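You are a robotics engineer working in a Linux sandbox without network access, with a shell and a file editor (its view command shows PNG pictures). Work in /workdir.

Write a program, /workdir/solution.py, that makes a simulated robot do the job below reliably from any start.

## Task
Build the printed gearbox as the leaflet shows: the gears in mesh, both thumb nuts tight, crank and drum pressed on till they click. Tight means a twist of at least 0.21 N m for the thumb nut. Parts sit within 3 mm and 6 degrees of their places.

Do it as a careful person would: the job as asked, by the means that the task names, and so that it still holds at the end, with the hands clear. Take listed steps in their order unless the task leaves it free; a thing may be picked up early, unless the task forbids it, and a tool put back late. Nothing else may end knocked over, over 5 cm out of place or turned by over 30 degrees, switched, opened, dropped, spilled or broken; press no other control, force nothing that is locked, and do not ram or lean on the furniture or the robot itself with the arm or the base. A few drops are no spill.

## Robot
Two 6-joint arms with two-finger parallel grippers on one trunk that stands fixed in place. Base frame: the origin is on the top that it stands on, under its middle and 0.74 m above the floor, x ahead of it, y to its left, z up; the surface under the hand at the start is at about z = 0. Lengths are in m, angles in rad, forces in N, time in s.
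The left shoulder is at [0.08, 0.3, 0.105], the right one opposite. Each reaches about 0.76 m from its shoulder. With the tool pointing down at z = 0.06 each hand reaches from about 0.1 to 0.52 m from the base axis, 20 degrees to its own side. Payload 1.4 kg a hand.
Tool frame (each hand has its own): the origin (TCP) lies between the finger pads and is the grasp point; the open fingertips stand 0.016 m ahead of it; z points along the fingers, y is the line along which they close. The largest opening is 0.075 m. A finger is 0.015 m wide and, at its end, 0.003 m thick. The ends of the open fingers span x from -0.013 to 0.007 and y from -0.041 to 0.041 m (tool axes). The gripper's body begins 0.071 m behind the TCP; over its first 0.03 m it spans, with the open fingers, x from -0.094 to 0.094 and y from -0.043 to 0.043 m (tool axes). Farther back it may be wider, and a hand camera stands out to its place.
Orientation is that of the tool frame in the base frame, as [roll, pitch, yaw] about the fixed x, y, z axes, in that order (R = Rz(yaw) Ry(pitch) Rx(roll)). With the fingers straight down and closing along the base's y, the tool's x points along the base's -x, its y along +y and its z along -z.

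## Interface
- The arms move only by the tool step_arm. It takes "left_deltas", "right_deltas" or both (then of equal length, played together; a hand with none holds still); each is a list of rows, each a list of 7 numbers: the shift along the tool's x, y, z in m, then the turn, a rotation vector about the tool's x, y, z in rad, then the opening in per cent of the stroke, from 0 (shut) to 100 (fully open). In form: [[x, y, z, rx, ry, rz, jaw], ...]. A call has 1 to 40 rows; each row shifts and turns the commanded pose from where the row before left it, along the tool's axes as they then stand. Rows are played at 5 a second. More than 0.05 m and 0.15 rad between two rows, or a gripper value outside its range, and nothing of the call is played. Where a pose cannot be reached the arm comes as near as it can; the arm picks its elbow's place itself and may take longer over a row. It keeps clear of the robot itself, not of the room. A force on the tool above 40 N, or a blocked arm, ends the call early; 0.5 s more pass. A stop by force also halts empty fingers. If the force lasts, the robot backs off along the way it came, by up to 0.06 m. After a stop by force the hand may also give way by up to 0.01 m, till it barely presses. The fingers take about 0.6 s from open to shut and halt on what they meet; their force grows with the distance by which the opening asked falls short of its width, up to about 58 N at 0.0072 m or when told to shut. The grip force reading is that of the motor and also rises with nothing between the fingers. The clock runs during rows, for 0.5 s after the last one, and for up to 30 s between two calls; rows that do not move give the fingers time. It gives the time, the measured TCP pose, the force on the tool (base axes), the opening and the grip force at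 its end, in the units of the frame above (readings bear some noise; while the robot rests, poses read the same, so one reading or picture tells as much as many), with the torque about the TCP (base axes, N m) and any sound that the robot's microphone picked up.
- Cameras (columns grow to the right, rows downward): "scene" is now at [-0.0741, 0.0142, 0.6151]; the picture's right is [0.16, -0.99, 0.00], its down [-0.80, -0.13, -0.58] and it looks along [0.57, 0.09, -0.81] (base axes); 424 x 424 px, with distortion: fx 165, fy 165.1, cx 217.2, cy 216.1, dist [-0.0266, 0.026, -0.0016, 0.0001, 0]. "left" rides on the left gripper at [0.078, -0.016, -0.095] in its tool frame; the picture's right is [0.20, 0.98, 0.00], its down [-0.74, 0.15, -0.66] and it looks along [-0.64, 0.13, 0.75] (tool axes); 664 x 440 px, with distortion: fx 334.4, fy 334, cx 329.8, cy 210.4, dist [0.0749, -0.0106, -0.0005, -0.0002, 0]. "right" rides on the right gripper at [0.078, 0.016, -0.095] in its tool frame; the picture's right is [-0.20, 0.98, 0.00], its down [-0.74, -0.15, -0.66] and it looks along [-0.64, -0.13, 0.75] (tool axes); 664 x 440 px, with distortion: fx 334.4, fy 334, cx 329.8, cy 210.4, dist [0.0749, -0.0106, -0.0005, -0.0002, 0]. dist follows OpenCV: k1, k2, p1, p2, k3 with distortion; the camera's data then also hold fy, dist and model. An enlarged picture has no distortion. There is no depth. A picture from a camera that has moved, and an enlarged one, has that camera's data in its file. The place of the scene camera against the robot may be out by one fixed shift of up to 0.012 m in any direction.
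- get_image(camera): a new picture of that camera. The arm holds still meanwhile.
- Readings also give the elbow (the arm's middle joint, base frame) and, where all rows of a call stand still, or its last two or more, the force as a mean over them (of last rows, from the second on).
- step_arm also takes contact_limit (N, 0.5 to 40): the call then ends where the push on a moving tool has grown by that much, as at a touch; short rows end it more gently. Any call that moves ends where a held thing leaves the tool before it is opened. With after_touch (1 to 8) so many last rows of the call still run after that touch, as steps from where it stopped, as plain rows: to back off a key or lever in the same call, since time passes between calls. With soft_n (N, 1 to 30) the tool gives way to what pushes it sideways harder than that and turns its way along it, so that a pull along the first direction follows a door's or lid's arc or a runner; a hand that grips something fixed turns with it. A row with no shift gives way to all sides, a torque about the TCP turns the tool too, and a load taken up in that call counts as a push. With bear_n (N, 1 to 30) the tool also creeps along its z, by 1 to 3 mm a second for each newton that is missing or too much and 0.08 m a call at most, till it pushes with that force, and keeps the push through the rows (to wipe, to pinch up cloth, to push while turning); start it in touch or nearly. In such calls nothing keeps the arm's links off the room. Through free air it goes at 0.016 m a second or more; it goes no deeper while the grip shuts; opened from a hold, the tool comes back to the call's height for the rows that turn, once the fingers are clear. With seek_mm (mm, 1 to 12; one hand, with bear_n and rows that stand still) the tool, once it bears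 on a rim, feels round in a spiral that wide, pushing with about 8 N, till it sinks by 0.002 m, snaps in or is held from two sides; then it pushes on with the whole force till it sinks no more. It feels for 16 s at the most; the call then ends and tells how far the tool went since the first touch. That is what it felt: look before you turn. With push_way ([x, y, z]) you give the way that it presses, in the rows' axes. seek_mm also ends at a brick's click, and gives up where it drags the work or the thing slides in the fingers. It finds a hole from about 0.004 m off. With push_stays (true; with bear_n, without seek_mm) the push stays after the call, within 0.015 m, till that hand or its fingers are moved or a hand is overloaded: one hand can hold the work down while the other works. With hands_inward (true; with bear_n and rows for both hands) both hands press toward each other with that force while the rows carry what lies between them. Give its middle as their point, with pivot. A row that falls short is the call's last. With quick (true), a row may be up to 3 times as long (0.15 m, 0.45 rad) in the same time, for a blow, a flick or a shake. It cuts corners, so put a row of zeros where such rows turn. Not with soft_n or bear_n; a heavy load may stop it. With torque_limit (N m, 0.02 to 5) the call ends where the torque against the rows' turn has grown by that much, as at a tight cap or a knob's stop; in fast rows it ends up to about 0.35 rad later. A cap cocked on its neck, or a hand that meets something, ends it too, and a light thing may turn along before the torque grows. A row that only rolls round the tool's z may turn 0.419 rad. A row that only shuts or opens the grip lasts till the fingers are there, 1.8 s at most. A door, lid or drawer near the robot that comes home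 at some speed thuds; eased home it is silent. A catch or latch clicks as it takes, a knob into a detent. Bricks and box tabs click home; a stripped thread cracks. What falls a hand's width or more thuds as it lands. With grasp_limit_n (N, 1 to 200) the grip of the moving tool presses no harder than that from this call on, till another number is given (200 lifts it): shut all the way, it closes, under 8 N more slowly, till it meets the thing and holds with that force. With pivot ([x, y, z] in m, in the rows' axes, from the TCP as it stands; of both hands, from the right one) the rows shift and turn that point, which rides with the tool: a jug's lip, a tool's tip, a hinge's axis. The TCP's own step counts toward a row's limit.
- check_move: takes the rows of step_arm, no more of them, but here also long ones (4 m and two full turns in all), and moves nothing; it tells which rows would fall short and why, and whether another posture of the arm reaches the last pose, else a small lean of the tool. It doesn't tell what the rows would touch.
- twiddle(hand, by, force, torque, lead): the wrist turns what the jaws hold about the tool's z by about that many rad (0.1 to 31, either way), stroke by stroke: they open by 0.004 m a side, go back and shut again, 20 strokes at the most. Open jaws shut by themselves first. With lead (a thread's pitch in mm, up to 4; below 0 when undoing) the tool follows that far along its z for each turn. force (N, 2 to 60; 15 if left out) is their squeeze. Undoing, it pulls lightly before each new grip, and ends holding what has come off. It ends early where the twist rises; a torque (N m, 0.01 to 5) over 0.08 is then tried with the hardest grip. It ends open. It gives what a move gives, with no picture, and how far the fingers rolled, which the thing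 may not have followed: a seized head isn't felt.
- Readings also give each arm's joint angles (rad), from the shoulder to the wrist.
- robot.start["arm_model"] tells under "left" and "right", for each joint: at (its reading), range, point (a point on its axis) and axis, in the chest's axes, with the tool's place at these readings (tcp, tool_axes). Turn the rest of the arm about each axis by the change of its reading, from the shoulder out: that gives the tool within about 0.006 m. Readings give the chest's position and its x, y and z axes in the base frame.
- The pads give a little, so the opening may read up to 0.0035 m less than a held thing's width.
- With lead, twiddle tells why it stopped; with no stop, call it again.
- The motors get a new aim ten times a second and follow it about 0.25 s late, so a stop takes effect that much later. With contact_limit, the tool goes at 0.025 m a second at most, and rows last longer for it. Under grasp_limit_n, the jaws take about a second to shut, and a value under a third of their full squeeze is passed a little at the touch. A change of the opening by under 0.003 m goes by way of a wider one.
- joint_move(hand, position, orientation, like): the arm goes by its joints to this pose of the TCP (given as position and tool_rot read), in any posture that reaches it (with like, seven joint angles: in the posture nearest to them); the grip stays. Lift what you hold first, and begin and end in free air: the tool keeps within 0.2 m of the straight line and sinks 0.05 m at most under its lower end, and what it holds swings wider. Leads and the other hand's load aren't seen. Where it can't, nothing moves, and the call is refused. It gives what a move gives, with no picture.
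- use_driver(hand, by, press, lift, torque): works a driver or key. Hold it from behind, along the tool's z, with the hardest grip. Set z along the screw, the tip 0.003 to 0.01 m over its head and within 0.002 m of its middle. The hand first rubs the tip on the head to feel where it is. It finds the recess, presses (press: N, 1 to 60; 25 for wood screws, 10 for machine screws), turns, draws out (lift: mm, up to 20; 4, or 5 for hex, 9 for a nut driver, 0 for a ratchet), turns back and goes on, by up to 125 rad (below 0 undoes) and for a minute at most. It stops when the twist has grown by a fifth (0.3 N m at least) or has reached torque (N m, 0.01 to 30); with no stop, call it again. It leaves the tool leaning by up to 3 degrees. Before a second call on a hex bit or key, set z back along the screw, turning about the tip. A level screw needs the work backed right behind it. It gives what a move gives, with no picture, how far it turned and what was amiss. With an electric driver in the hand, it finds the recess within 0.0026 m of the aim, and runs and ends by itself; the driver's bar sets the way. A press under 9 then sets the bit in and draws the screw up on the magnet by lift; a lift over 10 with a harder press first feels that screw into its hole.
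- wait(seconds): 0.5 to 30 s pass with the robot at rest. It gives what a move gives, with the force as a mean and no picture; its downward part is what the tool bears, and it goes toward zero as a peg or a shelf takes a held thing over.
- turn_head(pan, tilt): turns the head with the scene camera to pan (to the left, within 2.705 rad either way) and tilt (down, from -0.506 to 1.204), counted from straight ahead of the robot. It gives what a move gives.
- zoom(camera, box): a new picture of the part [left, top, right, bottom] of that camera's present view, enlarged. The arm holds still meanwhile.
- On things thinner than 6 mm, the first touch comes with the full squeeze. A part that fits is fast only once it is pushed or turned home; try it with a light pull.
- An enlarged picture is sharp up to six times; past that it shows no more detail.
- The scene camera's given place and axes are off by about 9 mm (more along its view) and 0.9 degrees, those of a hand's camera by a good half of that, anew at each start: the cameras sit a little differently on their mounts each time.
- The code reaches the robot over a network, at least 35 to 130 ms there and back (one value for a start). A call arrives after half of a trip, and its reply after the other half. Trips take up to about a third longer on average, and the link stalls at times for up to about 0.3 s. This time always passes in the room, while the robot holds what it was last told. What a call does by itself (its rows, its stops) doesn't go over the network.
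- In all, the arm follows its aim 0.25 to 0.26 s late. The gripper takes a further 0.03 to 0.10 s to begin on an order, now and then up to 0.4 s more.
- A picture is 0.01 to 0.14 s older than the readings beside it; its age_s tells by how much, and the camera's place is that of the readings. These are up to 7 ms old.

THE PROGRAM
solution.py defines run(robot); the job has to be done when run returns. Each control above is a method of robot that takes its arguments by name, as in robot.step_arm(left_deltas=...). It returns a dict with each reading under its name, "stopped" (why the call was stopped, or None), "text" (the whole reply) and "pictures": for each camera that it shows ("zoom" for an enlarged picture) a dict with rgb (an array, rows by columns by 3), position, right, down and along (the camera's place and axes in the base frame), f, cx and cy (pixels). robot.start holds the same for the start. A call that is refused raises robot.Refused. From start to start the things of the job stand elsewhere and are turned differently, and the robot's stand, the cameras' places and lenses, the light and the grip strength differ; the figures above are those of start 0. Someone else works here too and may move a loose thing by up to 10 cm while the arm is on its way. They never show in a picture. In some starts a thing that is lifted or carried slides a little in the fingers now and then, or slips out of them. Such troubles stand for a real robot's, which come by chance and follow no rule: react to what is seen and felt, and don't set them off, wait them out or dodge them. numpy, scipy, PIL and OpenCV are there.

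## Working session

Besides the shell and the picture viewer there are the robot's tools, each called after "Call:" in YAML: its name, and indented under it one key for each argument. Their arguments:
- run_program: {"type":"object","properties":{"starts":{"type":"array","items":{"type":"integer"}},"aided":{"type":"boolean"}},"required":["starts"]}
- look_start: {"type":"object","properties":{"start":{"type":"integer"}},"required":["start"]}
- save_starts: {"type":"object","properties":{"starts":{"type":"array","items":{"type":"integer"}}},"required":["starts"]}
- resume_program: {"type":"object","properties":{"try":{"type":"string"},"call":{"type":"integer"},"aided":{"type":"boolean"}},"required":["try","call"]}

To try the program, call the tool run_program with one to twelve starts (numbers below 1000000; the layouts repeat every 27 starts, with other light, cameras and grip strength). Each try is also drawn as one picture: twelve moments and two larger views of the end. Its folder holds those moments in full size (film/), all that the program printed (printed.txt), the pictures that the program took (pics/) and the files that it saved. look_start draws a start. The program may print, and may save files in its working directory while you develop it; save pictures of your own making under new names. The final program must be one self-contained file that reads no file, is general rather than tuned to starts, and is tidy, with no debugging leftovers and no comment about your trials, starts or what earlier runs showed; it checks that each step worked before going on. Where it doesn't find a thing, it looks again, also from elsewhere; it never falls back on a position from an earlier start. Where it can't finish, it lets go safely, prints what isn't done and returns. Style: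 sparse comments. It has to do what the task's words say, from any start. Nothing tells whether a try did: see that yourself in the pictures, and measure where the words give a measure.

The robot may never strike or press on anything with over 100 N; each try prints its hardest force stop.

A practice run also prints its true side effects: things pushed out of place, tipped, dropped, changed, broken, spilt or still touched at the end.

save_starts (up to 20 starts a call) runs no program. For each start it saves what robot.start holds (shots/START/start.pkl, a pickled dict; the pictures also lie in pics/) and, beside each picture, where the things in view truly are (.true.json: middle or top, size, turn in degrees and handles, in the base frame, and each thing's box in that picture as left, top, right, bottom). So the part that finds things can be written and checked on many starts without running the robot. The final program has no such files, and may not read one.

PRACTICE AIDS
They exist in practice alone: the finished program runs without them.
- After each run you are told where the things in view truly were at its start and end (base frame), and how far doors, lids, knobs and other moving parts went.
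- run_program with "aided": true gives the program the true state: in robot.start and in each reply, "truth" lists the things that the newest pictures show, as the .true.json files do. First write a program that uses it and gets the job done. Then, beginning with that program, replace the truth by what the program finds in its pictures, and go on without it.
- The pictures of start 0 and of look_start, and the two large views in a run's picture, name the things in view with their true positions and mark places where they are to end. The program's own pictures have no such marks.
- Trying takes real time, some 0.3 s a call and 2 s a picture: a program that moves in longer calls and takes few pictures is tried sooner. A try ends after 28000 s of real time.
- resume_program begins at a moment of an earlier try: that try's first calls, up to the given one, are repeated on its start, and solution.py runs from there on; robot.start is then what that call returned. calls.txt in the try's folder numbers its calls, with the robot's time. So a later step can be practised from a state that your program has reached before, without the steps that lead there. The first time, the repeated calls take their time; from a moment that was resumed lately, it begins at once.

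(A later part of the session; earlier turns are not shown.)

```bash
cd /workdir && cat src/j_build.py src/g_motion.py
```

```text
# Where a hole may lie from where it was seen.
MISSES = box(np.arange(-4, 4.1, .5), np.arange(-4, 4.1, .5), [0])


def within_play(offsets):
    return np.exp(-(np.linalg.norm(offsets[..., :2], axis=-1) / 1.25) ** 4)


class Job(Picker):
    """Puts the parts on the base."""

    def place(self, arm, step):
        kind, lift = step.kind, lift_of(step)
        seats, ways, costs = self.place_costs(arm, inv(arm.held.T), step)
        if costs.min() > RELAY + 1 or arm.held.needs_rescue or arm.held.kind != kind:
            return self.set_down(arm)
        seat, way = inv(self.base) @ seats[costs.argmin()], ways[costs.argmin()]
        lookout, planned = way[2], arm.held.T
        if kind == 'cover':
            sides = np.array([[shifted(way[2], self.base[:3, 1] * side)] for side in (-60, 60)])
            lookout = sides[self.costs(arm, sides, self.obstacles(arm), None).argmin(), 0]
        with self.trying(arm, way[0]):
            self.travel(arm, lookout, way[:1])
            if not self.sight_held(arm):
                self.set_down(arm)
                raise Trouble(f'the {kind} was not well held')
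            if np.abs(twist(inv(planned) @ arm.held.T) / (.1, .1, 1, 4, 4, 4)).max() > 1:
                return
            base = self.sight_base(arm, arm.look())
            if kind in WHEELS:
                self.sight_seated(arm, self.driver(), base, [0])
                seat = inv(self.base) @ min(self.seat_poses(step), key=lambda T: abs(yaw_of(inv(self.base @ seat) @ T)))
            DEV['seat'] = seat  #DEV
            held, part, goal = arm.held, Part(kind, seat, step.spot), base @ seat @ inv(arm.held.T)
            with suppress(Dropped):
                goal = self.insert(arm, goal, lift)
            arm.grip(HOLDS[kind].width + 8)
            self.built.append(part)
            arm.line(shifted(goal, UP * (lift + 10)), speed=15, free=False)
            arm.regain()
            height = self.check(arm, part, [0, 7, lift])
            if height > 3.8:
                arm.line(shifted(goal, UP * height), speed=10)
                arm.grip(0)
                if abs(arm.gap - HOLDS[kind].width + 1) < 4:
                    arm.held = held
                    self.built.pop()
                else:
                    arm.grip(HOLDS[kind].width + 8)
                    self.mislay(part, self.built)
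                arm.line(shifted(goal, UP * (lift + 10)), speed=10, free=False)
                raise Trouble(f'the {kind} does not sit right')

    def insert(self, arm, goal, lift):
        """Brings the held part down on its pin. Where it catches, it is lifted and tried a little aside. Gives the tool's pose."""
        kind, tip = arm.held.kind, arm.held.T[:3, 3]
        if kind == 'thumb nut':
            # It sinks too little to go by sight, so the top of the post is felt first.
            aside = shifted(goal, 4.5 * unit(goal[:3, 1] * (1, 1, 0)))
            arm.line(shifted(aside, UP * (lift + 4)), speed=10)
            goal = shifted(goal, UP * np.clip(self.press(arm, aside, -2) - lift, -3, 3))
            arm.line(shifted(aside, UP * (lift + 6)), speed=10, free=False)
        odds = (1 + (MISSES ** 2).sum(1) / 3) ** -2.5
        turns = {'cover': .5, **dict.fromkeys(WHEELS, 4.5)}.get(kind, 0) * DEG * np.array([0, 0, 0, 1, -1, 2, 0, -2, 0])
        for turn in turns:
            aim = shifted(spun(goal, apply(goal, tip), turn), MISSES[(within_play(MISSES[:, None] - MISSES) @ odds).argmax()])
            arm.line(shifted(aim, UP * (lift + 6)), speed=10)
            arm.line(shifted(aim, UP * (lift + 2.5)), speed=10)
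            arm.settle(shifted(aim, UP * (lift + 2.5)), tip, .7, 3)
            tried = apply(arm.T, tip) - apply(goal, tip)
            log('  over', tried, 'aim', apply(aim, tip) - apply(goal, tip), float(turn / DEG))  #DEV
            if DEV.get('aided') and odds.max() == 1: arm.look(); log('  true', truth(kind, middle_of(kind, arm.T @ arm.held.T)), truth('base', middle_of('base', goal @ arm.held.T @ inv(DEV['seat']))))  #DEV
            height = self.lower(arm, aim, lift)
            if height is None:
                return aim
            odds *= 1 - .9 * within_play(MISSES - tried) * (height > lift - 5)
            arm.line(shifted(aim, UP * (lift + 8)), speed=10, free=False)
        raise Trouble(f'the {kind} does not go on')

    @staticmethod
    def press(arm, goal, level, by=()):
        """Sends the tool down to a level above goal; tells at which height it stands, allowing for the arm's flex."""
        arm.line(*by, shifted(goal, UP * level), speed=6, free=False)
        lag = (apply(arm.T, PAD) - apply(goal, PAD))[2] - level
        log('  lower' if not len(by) else '  twisted', float(level), 'height', float(level + lag + .35 * max(lag, 0)), apply(arm.T, PAD) - apply(goal, PAD), 'F', arm.force)  #DEV
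        return level + lag + .35 * max(lag, 0)

    def lower(self, arm, goal, lift):
        """Lets the held part down from just over its pin; gives the height at which it stuck, if it did."""
        kind, seat = arm.held.kind, apply(goal, arm.held.T[:3, 3])
        arm.heard = ''
        for k, level in enumerate([*np.arange(lift - 6.5, 3, -12), -2.5]):
            limit = max(level + 3.2, 2.5 if kind == 'thumb nut' else 3.3)
            height = self.press(arm, goal, level)
            if height > limit and k and kind not in ('cover', *SNAPPING):
                swings = spun(shifted(goal, UP * level), seat, np.array([-8, 8] if kind in WHEELS else [-15, 15]) * DEG)
                height = self.press(arm, goal, level, swings[arm.margin(arm.chain.solve(swings)) > .02])
            if height > limit and not (k and kind in SNAPPING):
                return height
        for depth in (5, 8) * (kind in SNAPPING):
            if re.search('snap|click', arm.heard):
                return None
            height = self.press(arm, goal, -depth)
        return height if height > limit else None

    def sight_seated(self, arm, part, base, heights):
        """How far above its seat a part on the base is seen, if at all. Its turn is noted."""
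        T = base @ part.T
        view = arm.look(middle_of(part.kind, T), SHAPES[part.kind].radius + 22)
        if arm.held:
            view.hide(SHAPES[arm.held.kind].hulls, arm.T @ arm.held.T, 6)
        for other in self.built[self.built.index(part) + 1:]:
            view.hide([v for v, *_ in shade(other.kind)], base @ other.T, 3)
        fit = locate(view, part.kind, T, (.6, .6, 10, 1, 1, 3), 3, np.outer(heights, UP))
        snap('seated', view, fit)  #DEV
        log('  seated', part.kind, 'share', fit.share, 'n', int(fit.count), 'off', twist(inv(T) @ fit.T) / np.repeat([DEG, 1], 3), 'yawsd', float(fit.cover[2, 2] ** .5 / DEG), truth(part.kind, middle_of(part.kind, T)))  #DEV
        if fit.share > .5 and fit.cover[2, 2] < DEG ** 2:
            part.T = part.T @ flat(0, 0, 0, yaw_of(inv(T) @ fit.T))
        if fit.share > .35:
            return (inv(T) @ fit.T)[2, 3]

    def check(self, arm, part, heights):
        """How far above its seat the newest part is. If it is not to be seen, also from elsewhere, it counts as fallen."""
        for roll in (None, .9, -.9):
            with suppress(Trouble):
                base = self.sight_base(arm, arm.look()) if roll is None else self.overlook(arm, 115, part.T[0, 3], roll)
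                height = self.sight_seated(arm, part, base, heights)
                if height is not None and (roll is None or height < 3.8):
                    return height
        self.mislay(part, self.built)
        raise Trouble(f'the {part.kind} is not on its seat')

    def strokes(self, arm, nut, tilt):
        """The longest run of grasps, clockwise round a nut, that this arm can pass through, and its cost."""
        seat = self.base @ flat(*SPOTS[nut.spot], 55)
        G = spun(seat @ grasps(nut.kind, tilt)[0], seat[:3, 3], np.arange(120) * 6 * DEG)
        costs = np.tile(self.costs(arm, np.stack([G[:60], shifted(G[:60], UP * 28)], 1), self.obstacles(arm, nut), 38), 2)
        run = max(np.split(np.arange(120), np.nonzero(costs > costs.min() + 2)[0]), key=len)[1:41]
        return (costs[run].mean() + 5 * tilt ** 2 + (12 / len(run)) ** 2 if len(run) > 8 else np.inf), arm, G[run]

    def tighten(self, nut):
        """Screws a nut down stroke by stroke till it is tight."""
        cost, arm, arc = min((self.strokes(arm, nut, tilt) for tilt in TILTS[:8] for arm in self.arms), key=lambda plan: plan[0])
        if cost == np.inf:
            raise Trouble('the thumb nut is out of reach')
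        log('TIGHTEN', nut.spot, arm.name, 'cost', float(cost), 'arc', 6 * len(arc), 'tilt', lean_of(-arc[0]) / DEG)  #DEV
        middle = len(arc) // 2
        with self.trying(arm, arc[middle]):
            arm.opening = 40
            self.travel(arm, shifted(arc[middle], UP * 28), arc[middle:middle + 1])
            arc = self.sight_base(arm, arm.look()) @ inv(self.base) @ arc
            arm.line(shifted(arc[middle], UP * 2.5), speed=10)
            first, last = (self.barred(arm, arm.chain.solve(half)) for half in (arc[middle::-1], arc[middle:]))
            if len(arc) - first - last < 9:
                raise NoWay('the thumb nut cannot be turned from here')
            try:
                tight = self.screw(arm, arc[first:len(arc) - last], middle - first)
            finally:
                arm.grip(38)
                arm.line(shifted(arm.T, UP * 28), speed=15, free=False)
                arm.regain()
            nut.T = flat(*SPOTS[nut.spot], 54)
            if self.check(arm, nut, [0, 3.5, 7]) > 3.3 or not tight:
                raise Trouble('the thumb nut does not screw down')

    def screw(self, arm, arc, at):
        """Makes strokes along the arc; tells whether the nut got tight."""
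        idle, turned, limit = [], 0, .24
        while turned < 9 * 360:
            arm.grip(38)
            arm.line(*shifted(arc[at::-1], UP * 2.5), spin=.145)
            arm.grip(0)
            if not 23 < arm.gap < 31:
                break
            try:
                arm.line(*shifted(arc[1:-3], UP * np.linspace(2, 0, len(arc) - 4)[:, None]), spin=.13, free=False, torque_limit=limit)
                idle.append(arm.torque[2])
                at = len(arc) - 4
            except Stopped as stop:
                at = np.linalg.norm((arc - arm.T)[:, :3, :3], axis=(1, 2)).argmin()
                if 'torque' not in str(stop):
                    raise
                at, tight = self.snug(arm, arc, at, max(.45, np.median(idle or 0) + .35))
                log('  snug', int(turned + 6 * at), DEV.pop('snug', ''))  #DEV
                if tight:
                    return True
                limit = min(limit + .05, .4)
            turned += 6 * at
            log('  stroke', int(turned), 'Tz %.2f' % arm.torque[2], 'F', arm.force, 'miss', apply(arm.T, PAD) - apply(arc[at], PAD), 'gap', float(arm.gap))  #DEV
        return False

    @staticmethod
    def snug(arm, arc, at, torque):
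        """Turns on by small steps till the twist is there; tells where it ended and whether it is."""
        for at in range(at + 1, min(at + 5, len(arc))):
            for T in between(arc[at - 1], arc[at], 3)[1:]:
                arm.line(T, speed=6, free=False)
                DEV.setdefault('snug', []).append(float(arm.torque[2]))  #DEV
                if arm.torque[2] > torque:
                    return at, True
        return at, False

    def mount(self, step):
        """Brings a step as far as it goes in one try; tells whether it is done."""
        index = STEPS.index(step)
        if self.stale:
            self.survey()
        for part in [part for part in self.loose if part.kind == step.kind and part.astray]:
            seat = min(self.seat_poses(step), key=lambda T: np.linalg.norm(T - part.T))
            if len(self.built) == index and np.abs((seat - part.T)[:3, 2:] / (.1, 3.5)).max() < 1:
                self.loose.remove(part)
                self.built.append(Part(step.kind, inv(self.base) @ seat, step.spot))
        if len(self.built) == index:
            try:
                self.place(self.holder() or self.fetch(step), step)
            except Dropped as drop:
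                self.stale, self.accident = True, drop.place
                raise
        if len(self.built) > index and step.kind == 'thumb nut':
            self.tighten(self.built[-1])
        return len(self.built) > index

    def retire(self):
        """Puts down what is still held and takes the hands clear."""
        arm = self.holder()
        if arm:
            self.set_down(arm)
        for arm in self.arms * bool(self.room):
            self.travel(arm, SALUTE)


def run(robot):
    robot = Spy(robot)  #DEV
    job, to_do = Job(robot), list(STEPS)
    DEV['job'], DEV['aided'] = job, bool(DEV['truth'])  #DEV
    try:
        job.persist(job.begin)
        while to_do:
            keep_job(job)  #DEV
            job.persist(job.mount, to_do[0])
            del to_do[0]
        print('The gearbox is built.')
    except Trouble as trouble:
        print(f'Given up: {trouble}. Not done:', ', '.join(f'{step.kind} on {step.spot}' for step in to_do))
    try:
        job.persist(job.retire)
    except Trouble as trouble:
        print(f'The hands are not clear: {trouble}.')
    log('DONE' if not to_do else 'FAILED', 'real', time.time() - DEV['start'])  #DEV
    DEV['truth'] = []; job.head.look(apply(job.base, (0, 0, 40)), 170); log('truth', DEV['truth'])  #DEV


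# How a part is gripped: its width there, the height of the fingertips above its bottom, the offset along its x, and the yaws.
Hold = namedtuple('Hold', 'width height x yaws', defaults=(0., np.arange(0, 360, 12)))
HOLDS = {'long spacer': Hold(16, 8), 'short spacer': Hold(16, 2), 'pillar': Hold(16, 17), 'input pinion': Hold(16, 26),
         'output gear': Hold(16, 12.5), 'double gear': Hold(28.3, 12.5, 0, np.arange(9, 360, 36)), 'thumb nut': Hold(28, 4.5),
         'winding drum': Hold(40, 1.5), 'crank': Hold(22, 2, 0, [0, 150, 165, 180, 195, 210]), 'cover': Hold(56, 1.5, 0, [0, 180])}
# Holds of a steeply tilted hand, which serve only to bring a part out of a tight place.
STEEP_HOLDS = {'crank': Hold(14, 19, 27.7), 'winding drum': Hold(40, 10), 'double gear': Hold(28.3, 12.5, 0, np.arange(9, 360, 12))}
STEEP = 28 * DEG
# Holds on a part that has fallen; their height is that of the middle of the pads.
RESCUE_HOLDS = {'pillar': [Hold(16, 25), Hold(16, 17)], 'long spacer': [Hold(16, 14)], 'short spacer': [Hold(16, 9.5)],
                'winding drum': [Hold(40, 11)], 'thumb nut': [Hold(28, 11)], 'input pinion': [Hold(16, 37), Hold(16, 22)],
                'output gear': [Hold(54, 9), Hold(16, 21)], 'double gear': [Hold(54, 9), Hold(54, 2), Hold(28.3, 21)],
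                'crank': [Hold(14, 24, 27.7), Hold(22, 10)]}
# For a part that is let go: up to which lean it falls upright, up to which on its side, and the leans of its other rests.
FALLS = {'pillar': (13, 180, 90), 'long spacer': (20, 180, 90), 'short spacer': (40, 180, 90), 'winding drum': (50, 180, 90),
         'input pinion': (22, 180, 101), 'crank': (28, 180, 90), 'thumb nut': (58, 103, 90, 180),
         'output gear': (72, 92, 90, 135), 'double gear': (72, 92, 90, 180), 'cover': (10, 10, 0, 0)}
YAWS = np.arange(0, 360, 12) * DEG
TILTS = np.array([0, 8, -10, 16, -20, 24, -32, 32, 37, -38, 42, -44, 48, 55]) * DEG
PAD = np.array([1., 0., 9.])
SALUTE, TUCK = np.array([[0, -35, 85, 62, 90, 0], [0, -15, 100, 80, 90, 0]]) * DEG
HIGH = 74.


class Part:
    """astray: it does not stand upright on the table."""

    def __init__(self, kind, T, spot=None, astray=False):
        self.kind, self.T, self.spot, self.astray = kind, T, spot, astray

    @property
    def middle(self):
        return middle_of(self.kind, self.T)

    @property
    def needs_rescue(self):
        return self.astray and self.kind in RESCUE_HOLDS

    def holds(self, tilt):
        return RESCUE_HOLDS[self.kind] if self.needs_rescue else [hold_of(self.kind, tilt)]

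    def opening(self, hold):
        return hold.width + (10 if self.astray else 18)


def hold_of(kind, tilt):
    return (STEEP_HOLDS if abs(tilt) > STEEP else HOLDS).get(kind, HOLDS[kind])


def grasps(kind, tilt):
    """Poses of the tool in the part's frame."""
    hold = hold_of(kind, tilt)
    R = tool_down(np.array(hold.yaws)[:, None] * DEG, tilt)
    return pose((hold.x, 0, hold.height + overhang(tilt)) - R @ PAD, R)


def overhang(tilt):
    """How far the fingertips reach below the middle of the pads."""
    return 7 * np.cos(tilt) + 6 * abs(np.sin(tilt))


def rescue_grasps(part, hold, tilt):
    """Poses of the tool that close square to the axis of a fallen part, and the tool's tilt that would stand it upright in each."""
    shape, axis, R = SHAPES[part.kind], part.T[:3, 2], tool_down(YAWS[:, None], tilt)
    R = R[np.abs(R[:, :, 1] @ axis) < .3]
    R = rot(unit(np.cross(axis, R[:, :, 1])) * np.arcsin(R[:, :, 1] @ axis)[:, None]) @ R
    side = np.where((R[:, :, 2] @ axis > 0) & (part.kind in TUBES), -1, 1)
    points = apply(part.T, (hold.x, 0, shape.middle[2])) + np.outer(side * (hold.height - shape.middle[2]), axis)
    floor = underside(part.kind, part.T) + 1.5 + overhang(tilt) + np.abs(R[:, 2, 1]) * (hold.width / 2 + 9)
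    points[:, 2] = np.maximum(points[:, 2], floor)
    return pose(points - R @ PAD, R), np.arctan2(-side * (R[:, :, 0] @ axis), -side * (R[:, :, 2] @ axis))


class Mover:
    """Knows where things are, and moves one arm at a time among them."""

    def __init__(self, robot):
        self.robot, self.calibration = robot, Calibration()
        self.head = Head(robot, self.calibration)
        self.arms = [Arm(robot, hand, self.calibration) for hand in ('left', 'right')]
        self.room, self.loose, self.built, self.shunned = None, [], [], []

    @property
    def base(self):
        return self.calibration.base

    def things(self, without=None):
        return [(part.kind, T @ part.T) for parts, T in ((self.loose, np.eye(4)), (self.built, self.base)) for part in parts if part is not without]

    def obstacles(self, arm, without=None):
        other = self.arms[arm is self.arms[0]]
        centres, radii = other.balls(SALUTE * (0, 1, 1, 1, 1, 1), 75)
        blocks = [block(pose(c), 0, 0, r + 5, c[2] + r, c[2] - r) for c, r in zip(centres, radii - 8) if r > 12]
        blocks += [block(flat(*other.chain.foot), 0, 0, 57, 125), *BODY, *self.room.walls, *blocks_of('base', self.base)]
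        for part in self.built:
            blocks += blocks_of(part.kind, self.base @ part.T) * (part is not without)
        for part in self.loose:
            blocks += blocks_of(part.kind, part.T, 2) * (part is not without)
        return blocks

    @staticmethod
    def leeway(arm, q, blocks, gap=None):
        centres, radii = arm.balls(q, gap)
        hand = len(radii) - sum(map(len, arm.limbs))
        turret = clearance([block(flat(*arm.chain.foot), 0, 0, 58, 125)], centres[..., :hand, :], radii[:hand])
        upper = slice(hand, hand + len(arm.limbs[0]))
        itself = np.linalg.norm(centres[..., :hand, None, :] - centres[..., None, upper, :], axis=-1) - radii[:hand, None] - radii[upper] - 5
        return np.min([clearance(blocks, centres, radii), turret, itself.min((-1, -2)), (centres[..., 2] - radii)[..., radii > 1.5].min(-1) - 7], 0)

    def costs(self, arm, ways, blocks, gap):
        """How awkward each way (a few poses of the tool) is; infinite where it cannot be gone."""
        q = arm.chain.solve(ways)
        margin, cost = arm.margin(q).min(1), np.full(len(q), np.inf)
        ok = margin > .025
        if ok.any():
            leeway = np.maximum(self.leeway(arm, q[ok], blocks, gap).min(1), -5)
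            cost[ok] = np.where(leeway > -4.5, 8 * np.exp(-leeway / 3) + np.exp(-leeway / 15), np.inf)
            cost[ok] += 3 * np.exp(-margin[ok] / .06) + .08 * q[ok, 0, 5] ** 2 + 2 * (q[ok, 0, 4] - np.pi / 2) ** 2
        return cost + self.aversion(arm, ways[:, 0])

    def aversion(self, arm, poses):
        """A cost for being near a pose from which something has failed."""
        apart = [np.linalg.norm((poses - T)[:, :3] * (1, 1, 1, 1 / 80), axis=(1, 2)) for culprit, T in self.shunned if culprit is arm]
        return sum(4 * np.exp(-(a / .35) ** 2) for a in apart)

    def persist(self, attempt, *arguments, patience=80):
        """Repeats an attempt till it gives something other than False."""
        reason = 'it cannot be brought there'
        while patience > 0:
            try:
                if attempt(*arguments) is not False:
                    return
                patience -= 8
            except (Trouble, self.robot.Refused, ValueError, cv2.error) as trouble:
                reason, patience = trouble, patience - (2 if isinstance(trouble, NoWay) else 6)
                log('TROUBLE', repr(trouble), '' if isinstance(trouble, Trouble) else traceback.format_exc())  #DEV
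        raise Trouble(reason)

    @contextmanager
    def trying(self, arm, T):
        try:
            yield
        except Trouble:
            self.shunned.append((arm, T))
            raise

    @staticmethod
    def in_view(arm, poses, points):
        """Which points the hand's camera has before it, clear of the fingers, from each pose."""
        cameras = poses @ arm.eye
        X = (points - cameras[..., None, :3, 3]) @ cameras[..., :3, :3]
        return (np.abs(X[..., 0]) < .9 * X[..., 2]) & (X[..., 1] > -.58 * X[..., 2]) & (X[..., 1] < .25 * X[..., 2]) & (X[..., 2] < 420)

    def view_of_base(self, arm, poses):
        return self.in_view(arm, poses, apply(self.base, box(np.linspace(-125, 125, 7), (-45, 0, 45), [12]))).mean(-1)

    @staticmethod
    def lowest(arm, q):
        centres, radii = arm.balls(q)
        return (centres[..., 2] - radii).min(-1)

    def rise(self, arm, q, blocks):
        """Joint angles from q up to where the hand passes over everything on the table."""
        T, lack = arm.chain.forward(q), HIGH - self.lowest(arm, q)
        if lack < 1:
            return q[None]
        out, best = np.r_[unit(T[:2, 3] - arm.chain.foot), 0], (-np.inf, q[None])
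        for tilt, back in ((0, 0), (8, 0), (16, 0), (0, 30), (8, 30), (25, 10), (16, 50), (-10, 0), (0, -30), (-15, -30)):
            top = pose(T[:3, 3] + lack * UP - back * out, rot(np.cross(out, UP) * tilt * DEG) @ T[:3, :3])
            if arm.margin(arm.chain.solve(top)) > 0:
                path = arm.chain.solve(between(T, shifted(top, UP * (HIGH - self.lowest(arm, arm.chain.solve(top)))), 6))
                if arm.margin(path[1:]).min() > .02:
                    leeway = self.leeway(arm, path, blocks)
                    if leeway.min() > min(leeway[0] - .5, 12):
                        return path
                    best = max(best, (leeway[1:].min(), path), key=lambda b: b[0])
        return best[1]

    def travel(self, arm, goal, then=()):
        """Takes the hand over everything to a pose or to joint angles, if it can go on from there to the
        poses in then. The other arm makes way first."""
        other = self.arms[arm is self.arms[0]]
        if goal is not SALUTE and np.abs(other.q - SALUTE).max() > .25:
            self.travel(other, SALUTE)
        arm.regain()
        blocks = self.obstacles(arm)
        up, down = (self.rise(arm, q, blocks) for q in (arm.q, arm.chain.solve(goal) if goal.ndim == 2 else goal))
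        a, b = up[-1], down[-1]
        tucked = [np.r_[q[0], TUCK[1:5], q[5]] for q in (a, b)]
        routes, arrival = [], [*down[::-1][1:], *map(arm.chain.solve, then)]
        for stops in ([], self.rise(arm, (a + b) / 2, blocks)[-1:], tucked[:1], tucked[1:], tucked, [TUCK], [tucked[0], TUCK, tucked[1]]):
            stops = [a, *stops, b]
            path = np.vstack([np.linspace(p, q, 14) for p, q in zip(stops, stops[1:])])
            leeway = np.minimum(self.leeway(arm, path, blocks), 2 * (self.lowest(arm, path) - min(HIGH, *self.lowest(arm, path[[0, -1]])) + 15))
            if leeway.min() > min(leeway[0] - 2, -3):
                routes.append((max(min(leeway[0] - 2, leeway[-1] - 2, 15) - leeway.min(), 0), stops, path[::len(path) // 20 + 1]))
        for lack, stops, samples in sorted(routes, key=lambda route: route[0]):
            barred = self.barred(arm, [*up[1:], *samples, b, *arrival])
            if not barred:
                log('  travel', arm.name, 'stops', len(stops), 'lack', float(lack))  #DEV
                return arm.follow(np.vstack([up[1:-1], stops, down[::-1][1:]]))
            if barred <= len(arrival) + 1:
                break
        raise NoWay('there is no free way')

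    def barred(self, arm, path):
        """How many of the last joint angles of a path the robot's own body keeps the arm from."""
        rows = arm.rows(arm.chain.forward(np.array([q - arm.error(q) for q in path[-40:]])))[0]
        try:
            text = self.robot.check_move(**{arm.name + '_deltas': rows})['text']
        except self.robot.Refused as refusal:
            log('  check refused', refusal)  #DEV
            return 0
        if 'every row' not in text: log('  check', len(rows), text[:200])  #DEV
        first = re.search(r'row (\d+): the arm would meet', text)
        return len(rows) + 1 - int(first[1]) if first else 0
```

```bash
cd /workdir && cat src/d_arm.py; cat dev/x18.py; cat dev/lg.sh dev/dr.sh
```

```text
class Trouble(Exception):
    """A step that has to be tried afresh."""


class Stopped(Trouble):
    """A move that ended before its goal."""


class Dropped(Stopped):
    """A move during which the part left the fingers."""

    def __init__(self, kind, place):
        super().__init__(f'the {kind} slipped out of the fingers')
        self.place = place


class NoWay(Trouble):
    """A move that was given up before it began."""


class Calibration:
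    """A Kalman filter over what the readings leave out. For each arm: the camera's mount, six joint offsets
    and three sags. Then the scene camera's mount, and the turn and place of the gearbox base."""
    BASE = slice(36, 39)

    def __init__(self):
        arm = np.r_[[.5 * DEG] * 3, 3.5, 3.5, 4.5, np.array([2.5] * 6 + [1.3, 1.3, 1.]) * DEG]
        self.x, self.cover = np.zeros(39), np.diag(np.r_[arm, arm, [.8 * DEG] * 3, 7, 7, 10, 0, 0, 0] ** 2)

    @property
    def base(self):
        yaw, x, y = self.x[self.BASE]
        return flat(x, y, 0, yaw)

    def set_base(self, T):
        self.x[self.BASE], self.cover[self.BASE], self.cover[:, self.BASE] = (yaw_of(T), *T[:2, 3]), 0, 0
        self.loosen_base(10, 40)

    def loosen_base(self, degrees, mm):
        self.cover[self.BASE, self.BASE] += np.diag([degrees * DEG, mm, mm]) ** 2

    def update(self, H, miss, noise):
        S = H @ self.cover @ H.T
        surprise = miss @ np.linalg.solve(S + noise, miss) / len(miss)
        gain = np.linalg.solve(S + noise * max(1, surprise / 3), H @ self.cover).T
        self.x += gain @ miss
        self.cover -= gain @ H @ self.cover
        self.cover = (self.cover + self.cover.T) / 2


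class Camera:
    """A camera whose true pose is learnt from what it sees."""

    def __init__(self, robot, name, calibration, states):
        self.robot, self.name, self.calibration, self.states = robot, name, calibration, states
        self.lens = robot.start['pictures'][name]
        self.table = table_chroma(self.lens)

    @property
    def slip(self):
        return untwist(self.calibration.x[self.states[:6]])

    def zoom(self, point, span):
        """The whole picture, or span mm around a point."""
        lens, size = self.lens, np.array(self.lens['rgb'].shape[1::-1])
        corner, extent = np.zeros(2), size
        if point is not None:
            X = apply(inv(self.camera), point)
            ray = X[:2] / max(X[2], 20)
            extent = size * np.clip(2 * span * lens['f'] / max(X[2], 20) / size[1], 1 / 6, 1)
            middle = ray * (1 + lens['dist'][0] * min(ray @ ray, 1)) * lens['f'] + (lens['cx'], lens['cy'])
            corner = np.clip(middle - extent / 2, 0, size - extent)
        return self.robot.zoom(camera=self.name, box=[float(v) for v in (*corner, *(corner + extent))])

    def twists(self):
        """How the camera moves in the room with each state of the calibration."""
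        G = np.zeros((6, len(self.calibration.x)))
        G[:, self.states[:6]] = adjoint(self.camera)
        return G

    def effects(self, T, is_base):
        """How something at T seems to move, along its own axes, with each state of the calibration."""
        H = -adjoint(inv(T)) @ self.twists()
        if is_base:
            H[2, -3], H[3:5, -2:] = 1, T[:2, :2].T
        return H

    def doubt(self, T, is_base=False):
        H = self.effects(T, is_base)
        return np.sqrt(np.diag(H @ self.calibration.cover @ H.T)) / np.repeat([DEG, 1], 3)

    def learn(self, view, fit, place=None):
        """Takes in the sight of the base, or of something upright on the table near a place; gives its pose after that."""
        is_base = place is None
        expected = self.calibration.base if is_base else flat(*place[:2], 0, yaw_of(fit.T))
        H = self.effects(expected, is_base)
        play = H[:, self.states[6:12]] * .13 * DEG
        doubt = np.array([.1 * DEG] * 3 + [.4] * 3 if is_base else [.1 * DEG, .1 * DEG, 1e3, 5, 5, .4])
        noise = fit.cover * (1 if is_base else 4) + play @ play.T + np.diag(doubt ** 2)
        self.calibration.update(H, twist(inv(expected) @ fit.T), noise)
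        seen = inv(view.camera) @ fit.T
        view.camera = self.camera
        return view.camera @ seen


class Head(Camera):
    def __init__(self, robot, calibration):
        super().__init__(robot, 'scene', calibration, np.arange(30, 36))
        self.mount = camera_of(self.lens)

    @property
    def camera(self):
        return self.mount @ self.slip

    def look(self, point=None, span=0.):
        view = View(self.zoom(point, span)['pictures']['zoom'], self.table)
        self.mount, view.camera = view.camera, view.camera @ self.slip
        return view


class Arm(Camera):
    """One arm and its camera. Its poses and joint angles are the true ones, as far as they are known."""
    PLAY = np.array([.14, 0, 0, 0, .14, 0]) * DEG
    LAG = np.array([.08, .25, .2, .4, .5, .55]) * DEG + PLAY

    def __init__(self, robot, hand, calibration):
        super().__init__(robot, hand, calibration, np.arange(15) + (0 if hand == 'left' else 15))
        self.chain = Chain(robot.start['arm_model'][hand], np.array(robot.start['chest position']) * 1e3)
        self.angles, self.slack, self.bias, self.lag = np.zeros((4, 6))
        self.held, self.width, self.adrift, self.heard = None, 0., False, ''
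        self.read(robot.start)
        self.command, self.opening = self.reading, 75.
        self.mount = inv(self.reading) @ camera_of(self.lens)
        self.limbs = self.cover_limbs()

    def cover_limbs(self):
        """Balls (x, y, z, radius) around the upper arm, the forearm and the wrist in the square posture."""
        _, shoulder, elbow, pitch, hinge, roll = self.chain.points
        axis = np.array([roll[0], roll[1], hinge[2]])
        housing = [(elbow + (x, -y, z), elbow + (x, y, z), 2, r) for x, y, z, r in ((0, 30, 0, 48), (0, 32, 68, 50), (45, 18, 64, 44))]
        runs = [[(shoulder + 60 * UP, elbow, 6, 44)], [*housing, (elbow + 50 * UP, pitch, 7, 42)],
                [(pitch - 40 * UP, axis, 2, 38), (axis, axis + (76, 0, 0), 4, 40)]]
        return [np.vstack([np.c_[np.linspace(a, b, n), np.full(n, r)] for a, b, n, r in link]) for link in runs]

    def balls(self, q, gap=None):
        """Centres and radii of balls around the arm: as it is, with its load, or else empty and open by gap."""
        M, hand = self.chain.links(q), hand_balls(min(gap or self.gap, 75), self.mount[:3, 3])
        if self.held and gap is None:
            corners = SHAPES[self.held.kind].outermost
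            hand = np.vstack([hand, np.c_[apply(self.held.T, corners), np.ones(len(corners))]])
        parts = [(M[5] @ self.chain.tcp, hand), *zip(M[1:4], self.limbs)]
        return np.concatenate([apply(T, b[:, :3]) for T, b in parts], -2), np.concatenate([b[:, 3] for _, b in parts])

    def links(self):
        """Centres and radii of the balls around the upper arm and the forearm."""
        return [values[-sum(map(len, self.limbs)):-len(self.limbs[-1])] for values in self.balls(self.q)]

    def read(self, reply):
        get = lambda name: np.array(reply[f'{self.name}_{name}'])
        self.note(pose(get('position') * 1e3, Rotation.from_euler('xyz', get('tool_rot')).as_matrix()), get('joint angles')[Chain.USED])
        self.gap, self.force, self.torque = get('finger_gap') * 1e3, get('wrist_force'), get('torque')
        self.heard += ''.join(re.findall('heard: .*', reply['text']))
        return reply

    def note(self, reading, angles):
        self.reading, finer = reading, self.chain.solve(reading)
        self.turn_motors(finer if np.abs(finer - angles).max() < .05 else angles)

    def turn_motors(self, angles):
        self.slack, self.angles = np.clip(self.slack + self.angles - angles, -self.PLAY, self.PLAY), angles

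    def error(self, q):
        x = self.calibration.x[self.states[6:]]
        error = x[:6] + 0 * q
        error[..., 1:4] += x[6:9] * self.chain.levers(q)
        return error

    @property
    def q(self):
        return self.angles + self.error(self.angles) + self.slack

    @property
    def T(self):
        return self.chain.forward(self.q)

    @property
    def eye(self):
        """The camera in the tool's frame."""
        return self.mount @ self.slip

    @property
    def camera(self):
        return self.T @ self.eye

    def margin(self, q):
        return self.chain.margin(q - self.error(q))

    def rows(self, poses):
        """The rows for these poses, rounded as the robot takes them, and where they end."""
        rows, end = [], self.command
        for T in poses:
            turn, shift = np.round(twist(inv(end) @ T).reshape(2, 3) / [[1], [1e3]], 4)
            rows.append([*map(float, shift), *map(float, turn), float(min(self.opening / .75, 100))])
            end = end @ pose(shift * 1e3, rot(turn))
        return rows, end

    def play(self, poses, **options):
        rows, self.command = self.rows(poses)
        reply = self.read(self.robot.step_arm(**{self.name + '_deltas': rows}, **options))
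        stop = reply['stopped'] or 'out of reach' * ('out of reach' in reply['text'])
        if stop:
            self.command, self.adrift = self.reading, True
        if self.held and (self.gap < self.width - 4 or 'left the tool' in stop):
            drop = Dropped(self.held.kind, self.T[:3, 3] * (1, 1, 0))
            self.grip(self.width + 8)
            raise drop
        if stop:
            raise Stopped(stop)

    def follow(self, path, speed=35., spin=.11, free=True, **options):
        """Runs through the joint angles of path, gently at both ends, making up for the joints' friction."""
        path = np.vstack([self.q, path])
        path = np.vstack([np.linspace(a, b, 8, endpoint=False) for a, b in zip(path, path[1:])] + [path[-1]])
        T = self.chain.forward(path)
        turn = np.linalg.norm(rotvec(T[:-1, :3, :3].swapaxes(1, 2) @ T[1:, :3, :3]), axis=1)
        run = np.r_[0, np.cumsum(np.maximum(np.linalg.norm(np.diff(T[:, :3, 3], axis=0), axis=1) / speed, turn / spin) + 1e-9)]
        count = int(run[-1] + 2) if run[-1] < 2 else int(run[-1] + 3.3)
        pace = np.minimum(.33 * np.minimum(np.arange(count) + 1, count - np.arange(count)), 1)
        goals = np.stack([np.interp(np.cumsum(pace) / pace.sum() * run[-1], run, q) for q in path.T], 1)
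        motors, aims = goals - self.error(goals - self.error(goals)), []
        for step, motor in zip(np.diff(goals, axis=0, prepend=path[:1]), motors):
            self.lag = np.clip(self.lag + 8 * step, -self.LAG, self.LAG)
            aims.append(np.clip(motor + self.lag + self.bias, self.chain.limits[:, 0] + .004, self.chain.limits[:, 1] - .004))
        poses = self.bridged(list(self.chain.forward(np.array(aims + aims[-1:] * (speed < 20)))))
        for motor in motors[:-2]:
            self.turn_motors(motor)
        for k in range(0, len(poses), 40):
            self.play(poses[k:k + 40], **options)
        DEV.setdefault('moves', []).append((self.name, path[0], path[-1], self.q, aims[-1] - self.angles, self.lag, self.bias, free, speed, self.gap))  #DEV
        if free:
            self.bias = np.clip(self.bias + .5 * (path[-1] - self.q), -3 * DEG, 3 * DEG)

    def bridged(self, poses):
        """Fills in rows wherever one would be too long."""
        filled = []
        for A, B in zip([self.command, *poses], poses):
            step = twist(inv(A) @ B)
            filled += list(between(A, B, int(max(np.linalg.norm(step[:3]) / .148, np.linalg.norm(step[3:]) / 49)) + 2)[1:])
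        return filled

    def line(self, *poses, **options):
        """Straight moves through the poses."""
        way = [between(A, B, int(np.linalg.norm(twist(inv(A) @ B) * np.repeat([200, 1], 3)) / 12) + 2)[1:] for A, B in zip([self.T, *poses], poses)]
        path = self.chain.solve(np.concatenate(way))
        if self.margin(path).min() < -.02:
            raise Trouble('the arm does not reach there')
        self.follow(path, **options)

    def settle(self, T, point=(0, 0, 0), tolerance=.8, tries=4):
        """Nudges the tool till one of its points is over where it would be at T."""
        for _ in range(tries):
            miss = apply(T, point) - apply(self.T, point)
            if np.hypot(*miss[:2]) < tolerance and abs(miss[2]) < 2.5:
                break
            self.line(T, speed=15)

    def regain(self):
        """Tells the arm its pose outright after the robot has shifted the commanded one by itself."""
        if self.adrift:
            angles = np.insert(self.angles, 2, 0.)
            self.read(self.robot.joint_move(hand=self.name, position=list(map(float, self.command[:3, 3] / 1e3)), like=list(map(float, angles)),
                                            orientation=list(map(float, Rotation.from_matrix(self.command[:3, :3]).as_euler('xyz')))))
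            self.adrift = False

    def grip(self, opening):
        self.opening, self.held = opening, None
        with suppress(Stopped):
            self.play([self.command])
        self.width = self.gap

    def look(self, point=None, span=0.):
        view = View(self.zoom(point, span)['pictures']['zoom'], self.table)
        self.note(view.camera @ inv(self.mount), self.angles)
        view.camera = self.camera
        doubt = np.sqrt(np.diag(self.calibration.cover)[self.states[3:5]].max())
        view.hide(fingers(self.gap) + [PALM], self.T, view.f / 115 * (.3 + doubt))
        return view

    def twists(self):
        points, axes = self.chain.lines(self.q)
        joints = np.c_[axes, np.cross(points, axes)].T
        G = super().twists()
        G[:, self.states[6:]] = np.c_[joints, joints[:, 1:4] * self.chain.levers(self.angles)]
        return G

    def find_fingers(self, view):
        """Fixes the camera's mount by the outline of the open fingers."""
        bare = view.fork(0)
        bare.hide([PALM], self.T, 25)
        shape = Shape([(v, 'black', False) for v in fingers(self.gap)])
        fit = max((Fit(bare, shape, self.T, (.5, .5, .5, 4, 4, 4), reach) for reach in (24, 12)), key=lambda f: f.count)
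        if fit.share < .5:
            return False
        H = np.zeros((6, len(self.calibration.x)))
        H[:, self.states[:6]] = -adjoint(self.eye)
        self.calibration.update(H, twist(inv(self.T) @ fit.T), fit.cover + np.diag([.5 * DEG] * 3 + [.7, .4, 1.2]) ** 2)
        view.camera = self.camera
        return True
class Recovered(Exception): pass
RNG = np.random.default_rng()
class Dropper(Job):
    drop = False
    def travel(self, arm, goal, then=()):
        if not (self.drop and arm.held and arm.held.kind == self.kind): return super().travel(arm, goal, then)
        kind = arm.held.kind
        def play(poses, **options):
            del arm.play
            n = max(min(int(RNG.integers(5, 13)), len(poses) - 2), 1)
            rows, arm.command = arm.rows(poses[:n + 2])
            for r in rows[n:]: r[6] = min(100., (arm.gap + 8) / .75)
            arm.read(self.robot.step_arm(**{arm.name + '_deltas': rows}))
            self.drop = False
            log('DROPPED', kind, 'at', pz(arm.T))
            arm.play([arm.command]); arm.play([arm.command])
            raise Stopped('not dropped')
        arm.play = play
        try: return super().travel(arm, goal, then)
        finally: arm.__dict__.pop('play', None)
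class DropJob(Dropper):
    def sight_seated(self, *a): return 0
    def insert(self, arm, goal, lift): raise Recovered
    def plan(self, parts, step, onward):
        if not self.drop and step.kind == self.kind: parts = [p for p in parts if not any(np.linalg.norm((p.T - o.T)[:2, 3]) < 12 for o in self.spare)]
        return super().plan(parts, step, onward)
    def fetch(self, step):
        first = self.drop; arm = super().fetch(step)
        if first: self.spare = [p for p in self.loose if p.kind == step.kind]
        return arm
def run(robot):
    robot = Spy(robot); job = DropJob(robot); DEV['job'], DEV['aided'], DEV['collect'] = job, False, True
    job.persist(job.begin)
    kinds = [k for k in dict.fromkeys(s.kind for s in STEPS) if k != 'cover']; RNG.shuffle(kinds); res = []; kinds = kinds[:2] + ['cover'] + kinds[2:5]
    for kind in kinds:
        step = next(s for s in STEPS if s.kind == kind); job.drop = True; job.spare = []; job.kind = kind
        def attempt():
            keep_job(job); job.mount(STEPS[0] if 0 else step); return False
        job.built = []
        globals()['STEPS'] = type('L', (list,), dict(index=lambda s, x: 0))(STEPS)
        try: job.persist(attempt, patience=64)
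        except Recovered: res.append(kind + ' OK'); log('RECOVERED', kind)
        except Trouble as t:
            res.append(kind + ' FAILED ' + str(t)); log('LOST', kind, t, truth(kind, job.accident))
            if kind in job.missing(): job.loose.append(Part(kind, flat(-900, 0)))
        job.drop = False
        try:
            if job.holder(): job.persist(job.set_down, job.holder())
        except Trouble as t: log('cannot set down', t); break
        job.shunned = []
    log('RESULT', res); print(res)
#!/bin/bash
# lg.sh run_start from to [width]
awk -F'[][ ]' "\$2>=$2 && \$2<=$3" /workdir/runs/$1/log.txt | grep -v -e ' travel' -e '  base' -e 'grasp miss' -e joint_move -e '  stock' ${X:+-e "$X"} | sed 's/; the commanded pose is now the measured one//; s/array//g' | awk '{k=$0; sub(/^\[[^]]*\]/,"",k); if (k!=p) print; p=k}' | cut -c1-${4:-170}
#!/bin/bash
# dr.sh run_start 'kind' : condensed log of a drop
awk "/DROPPED $2/{p=1} p&&/RECOVERED|LOST/{print; exit} p" /workdir/runs/$1/log.txt | grep "DROPPED\|INSPECT\|  any\|STEP\|search for\|TROUBLE\|RECOV\|LOST\|COVER\|SET DOWN\|twins" | grep -v "slipped out" | sed 's/rivals.*\] truth/truth/; s/rivals.*no truth//; s/ err .*yaw [-0-9.]* tilt/ tilt/; s/\.[0-9]\b//g; s/  */ /g; s/ yaw [-0-9]*//g; /INSPECT/s/truth.*//; s/ [0-9]*s\]/]/' | cut -c1-${3:-120}
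```

```bash
cd /workdir && for s in 0 1 2 3 6 7 9 10; do echo "== $s"; awk '/DROPPED/{exit} /search for/' runs/036_start$s/log.txt | cut -c1-120; done; cat src/e_find.py
```

```text
== 0
== 1
== 2
== 3
== 6
== 7
== 9
== 10


COLOUR = {kind: COLOURS[shape.colours[0]] for kind, shape in SHAPES.items()}
SILHOUETTES = {**SHAPES, 'base': solid('grey', [slab(125, 45, 12)])}
# The turn after which a part looks the same again; 0 for a round one.
PERIOD = {'base': 360, 'cover': 180, 'crank': 360, 'thumb nut': 20, 'input pinion': 36, 'output gear': 18, 'double gear': 36}
TURNS = {'base': np.arange(0, 180, 6), 'cover': np.arange(0, 180, 5), 'crank': np.arange(0, 360, 20)}
# These look the same from either end.
TUBES = ('pillar', 'long spacer', 'short spacer', 'winding drum')
FALLEN_MATCH = {colour: match_edges if colour == 'white' else match for colour in COLOURS}
# These have much the same silhouette when turned over about this height.
DISCS = {'double gear': 5, 'output gear': 5, 'thumb nut': 9.35}


def resting(kind, R):
    """The part turned by R with its lowest point on the table and its middle over the origin."""
    shape = SHAPES[kind]
    return pose(-(R @ shape.middle) * (1, 1, 0) - UP * (shape.vertices @ R[2]).min(), R)


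def right_way_up(kind, T, up):
    """The pose, with a tube's top taken to be the end that points along up."""
    return T @ pose(2 * SHAPES[kind].middle, rot((0, np.pi, 0))) if kind in TUBES and T[:3, 2] @ up < 0 else T


def glimpse(view, kind, guesses, radius, matcher=match):
    """The best silhouette within radius mm of any of the guessed poses: its score and its pose."""
    shape, best = SILHOUETTES[kind], (0., guesses[0])
    for T in guesses:
        middle = apply(T, shape.middle)
        depth = apply(inv(view.camera), middle)[2]
        if depth < shape.radius * .5 + 50:
            continue
        scores, pixels = matcher(view, shape, T, COLOUR[kind], radius * view.f / depth)
        at = np.unravel_index(scores.argmax(), scores.shape)
        if scores[at] > best[0]:
            best = scores[at], shifted(T, view.ground(pixels[at], middle[2]) - middle)
    return best


def glimpses(view, kind, allowed):
    """Scores and poses of all that looks like an upright part of this kind, wherever allowed(points) holds."""
    shape, yaws = SILHOUETTES[kind], np.array(TURNS.get(kind, [0])) * DEG
    rows, columns = np.nonzero(((view.colour(COLOUR[kind]) > .6) & (view.blind == 0))[::2, ::2])
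    points = view.ground(2. * np.c_[columns, rows], shape.middle[2])
    points = points[allowed(points)]
    step = max(40, shape.radius * .7)
    cells, counts = np.unique(np.round(points[:, :2] / step), axis=0, return_counts=True)
    found = []
    for (x, y), count in zip(cells * step, counts):
        if count * 4 < .25 * (min(shape.radius, 60) * view.scale((x, y, 0))) ** 2:
            continue
        score, T = glimpse(view, kind, flat(x, y, 0, yaws) @ resting(kind, np.eye(3)), step * .7)
        if score > .2:
            score, T = glimpse(view, kind, [T], 6)
        if score > .3 and allowed(apply(T, shape.middle)[None])[0]:
            found.append((score, T))
    return found


def middle_of(kind, T):
    return apply(T, SHAPES[kind].middle)


def underside(kind, T):
    return apply(T, SHAPES[kind].vertices)[:, 2].min()


def distinct(sights):
    """Of sights (score, kind, pose, ...) at one place, the best."""
    kept = []
    for sight in sorted(sights, key=lambda s: -s[0]):
        room = lambda s: min(np.ptp(SHAPES[s[1]].vertices[:, 1]) / 2, 28)
        if all(np.hypot(*(middle_of(*sight[1:3]) - middle_of(*s[1:3]))[:2]) > room(sight) + room(s) for s in kept):
            kept.append(sight)
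    return kept


def locate(view, kind, T, sigma, reach, shifts=()):
    """The best fit within reach (mm) of T, tried at several turns of a toothed part. If it is poor, it is begun
    again with each of the shifts, also without regard to colour."""
    spins = {'double gear': 6, 'input pinion': 3, 'output gear': 3, 'thumb nut': 2}.get(kind, 1) if sigma[2] > 5 else 1
    reach = max(6., reach * view.scale(middle_of(kind, T)))
    guesses = [T] + [T @ flat(0, 0, 0, wrap(k / spins, 1) * PERIOD[kind] * DEG) for k in range(1, spins)]
    fit, T = max(((Fit(view, SHAPES[kind], guess, sigma, reach), guess) for guess in guesses),
                 key=lambda pair: pair[0].count * (1.05 if pair[1] is T else 1))
    rivals = [Fit(view, shapes[kind], shifted(T, d), sigma, reach) for shapes in (SHAPES, PLAIN) * int(fit.share < .7) for d in shifts]
    return max([fit, *rivals], key=lambda fit: fit.count)


def fit_plate(view, shape, guess, sigma):
    """The fit of a long flat thing, which easily takes one of its edges for another: it is begun from many places."""
    scale = min(view.scale(guess[:3, 3]), view.f / 170)
    reach = float(np.clip(2 * max(sigma[3:]) * scale, 7, 70))
    starts = [guess @ flat(u, 0) for u in ((0, 14, -14, 28, -28) if reach > 20 else (0,))]
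    fit = max((Fit(view, shape, guess, sigma, reach, start) for start in starts), key=lambda fit: fit.count)
    for step in (3.5, 7, 3.5)[:3 if reach > 20 else 1]:
        rivals = [Fit(view, shape, guess, sigma, 1.4 * step, fit.T @ pose(shift)) for shift in np.vstack([np.eye(3), -np.eye(3)]) * step]
        fit = max([fit, *rivals], key=lambda fit: fit.count)
    return fit


def upright(T, z=None):
    return flat(*T[:2, 3], T[2, 3] if z is None else z, yaw_of(T))


def label_score(view, T):
    """How well the base's two labels show their colours where T puts them."""
    seen = []
    for corners, colour in LABELS:
        P = view.pixel(apply(T, np.linspace(corners[[0, 3]].mean(0), corners[1:3].mean(0), 12)[1:-1]))
        seen += list(sample(view.colour(colour), P[None])[0][view.usable(P)])
    return np.mean(seen) if len(seen) > 4 else np.nan


def find_base(view, allowed):
    """The fit of the base in a view from afar, or None."""
    for _, _, T in distinct([(score, 'base', T) for score, T in glimpses(view, 'base', allowed) if score > .35]):
        for turn in (0, np.pi):
            fit = locate(view, 'base', T @ flat(0, 0, 0, turn), (1.2, 1.2, 4, 10, 10, 10), 12)
            if fit.share > .6 and fit.support > .3 and label_score(view, fit.T) > .4:
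                return fit


def find_parts(view, kinds, allowed):
    """Sights (quality, kind, pose) of upright parts."""
    sights = []
    for kind in kinds:
        for score, _, T in distinct([(score, kind, T) for score, T in glimpses(view, kind, allowed) if score > .45]):
            fit = locate(view, kind, T, (1, 1, 10, 5, 5, 2), 8 if kind == 'cover' else 5)
            sights.append((score * fit.share, kind, upright(fit.T, 0)))
    return [sight for sight in sights if sight[0] > .25]


def patches(view, kind, point):
    """Patches of a part's colour, as far away as point: how unlike the part each is in size, and the point under it."""
    mask = ((view.colour(COLOUR[kind]) > .5) & (view.blind == 0)).astype(np.uint8)
    for operation, mm in ((cv2.MORPH_OPEN, 2), (cv2.MORPH_CLOSE, 5)):
        mask = cv2.morphologyEx(mask, operation, cv2.getStructuringElement(cv2.MORPH_ELLIPSE, (int(mm * view.scale(point)) | 1,) * 2))
    _, _, stats, centres = cv2.connectedComponentsWithStats(mask)
    points = view.ground(centres[1:], point[2])
    unlike = [abs(np.log(area / (1.2 * SHAPES[kind].radius * view.scale(X)) ** 2)) for area, X in zip(stats[1:, 4], points)]
    return list(zip(unlike, points))


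def outlines(view, kind, points):
    """As patches, by the outline of a tube that stands or lies near one of the points."""
    rests = [resting(kind, R) for R in (np.eye(3), *rot(np.outer(np.arange(0, 180, 15) * DEG, UP)) @ rot((np.pi / 2, 0, 0)))]
    sights = [glimpse(view, kind, pose(X) @ rests, 15, match_edges) for X in points if view.usable(view.pixel(X), -20)]
    return [(4 * (.95 - score), middle_of(kind, T)) for score, _, T in distinct([(score, kind, T) for score, T in sights])]


def orientations(kind):
    """Rotations that sample all the ways in which a part may lie."""
    step, spins = (30, np.arange(0, 360, 30)) if kind == 'crank' else (15, [0])
    return Rotation.from_euler('ZYZ', [(yaw, lean, spin) for lean in range(0, 91 if kind in TUBES else 181, step) for spin in spins
                                       for yaw in np.linspace(0, 360, int(360 * np.sin(lean * DEG) / step) + 1, endpoint=False)], degrees=True).as_matrix()


def any_pose(views, kind, point):
    """How surely, and in which pose, two views show a part that lies anyhow near a point."""
    middle, R, found, plain = SHAPES[kind].middle, orientations(kind), [], [0] * (COLOUR[kind] == 'white')
    seen = [[glimpse(view, kind, [T], 12, FALLEN_MATCH[COLOUR[kind]]) for view in views] for T in pose(point - R @ middle, R)]
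    for k, ((_, A), (_, B)) in enumerate(sorted(seen, key=lambda pair: -pair[0][0] - pair[1][0])[:12]):
        order = -1 if k % 2 else 1
        (one, other), (A, B) = views[::order], (A, B)[::order]
        first = locate(one, kind, A, (10, 10, 15, 6, 6, 6), 4, plain)
        second = locate(other, kind, shifted(first.T, apply(B, middle) - apply(first.T, middle)), (2, 2, 10, 6, 6, 6), 4, plain)
        apart = np.linalg.norm((first.T - second.T)[:3, 2]) + np.linalg.norm(apply(first.T, middle) - apply(second.T, middle)) / 150
        found.append(((first.share + second.share) / 2 - apart, (first, second)[::order]))
    quality, fits = max(found, key=lambda f: f[0])
    if kind in DISCS:
        twins = [locate(view, kind, fit.T @ pose(UP * 2 * DISCS[kind], rot((np.pi, 0, 0))), (2, 2, 3, 2, 2, 2), 2) for view, fit in zip(views, fits)]
        log('  twins', [(int(lean_of(f.T) / DEG), int(f.merit), round(float(underside(kind, f.T)), 1)) for f in (*fits, *twins)])  #DEV
        fits = max(fits, twins, key=lambda pair: sum(fit.merit + 8 * min(underside(kind, fit.T) + 3, 0) for fit in pair))
    for k in (0, 1): snap(f'any{k}_{kind}', views[k], fits[k])  #DEV
    log('  any', kind, quality, [round(float(f.share), 2) for f in fits], pz(fits[1].T), 'rivals', [(round(float(q), 2), int(lean_of(f[1].T) / DEG)) for q, f in found], truth(kind, middle_of(kind, fits[1].T)))  #DEV
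    return quality, fits[1].T


def find_cover(view, beside, point, base):
    """The fit of the cover, however it has fallen near a point; beside is the view without the base."""
    guesses = [flat(*point[:2], z, yaw) @ pose(R=rot((0, pitch * DEG, 0)))
               for yaw in TURNS['cover'] * DEG for z, pitch in ((3, 0), (32, 15), (32, -15), (62, 0))]
    starts = [T for _, T in sorted((glimpse(beside, 'cover', [T], 110) for T in guesses), key=lambda sight: -sight[0])[:14]]
    starts += [base @ flat(0, v, 60, yaw * DEG) for v in (-16, 0, 16) for yaw in (-10, 0, 10)]
    rough = sorted((Fit(view, SHAPES['cover'], T, (15, 8, 6, 15, 10, 15), 26) for T in starts), key=lambda fit: -fit.merit)
    return max((fit_plate(view, SHAPES['cover'], fit.T, (8, 5, 4, 12, 8, 10)) for fit in rough[:4]), key=lambda fit: fit.merit)
```

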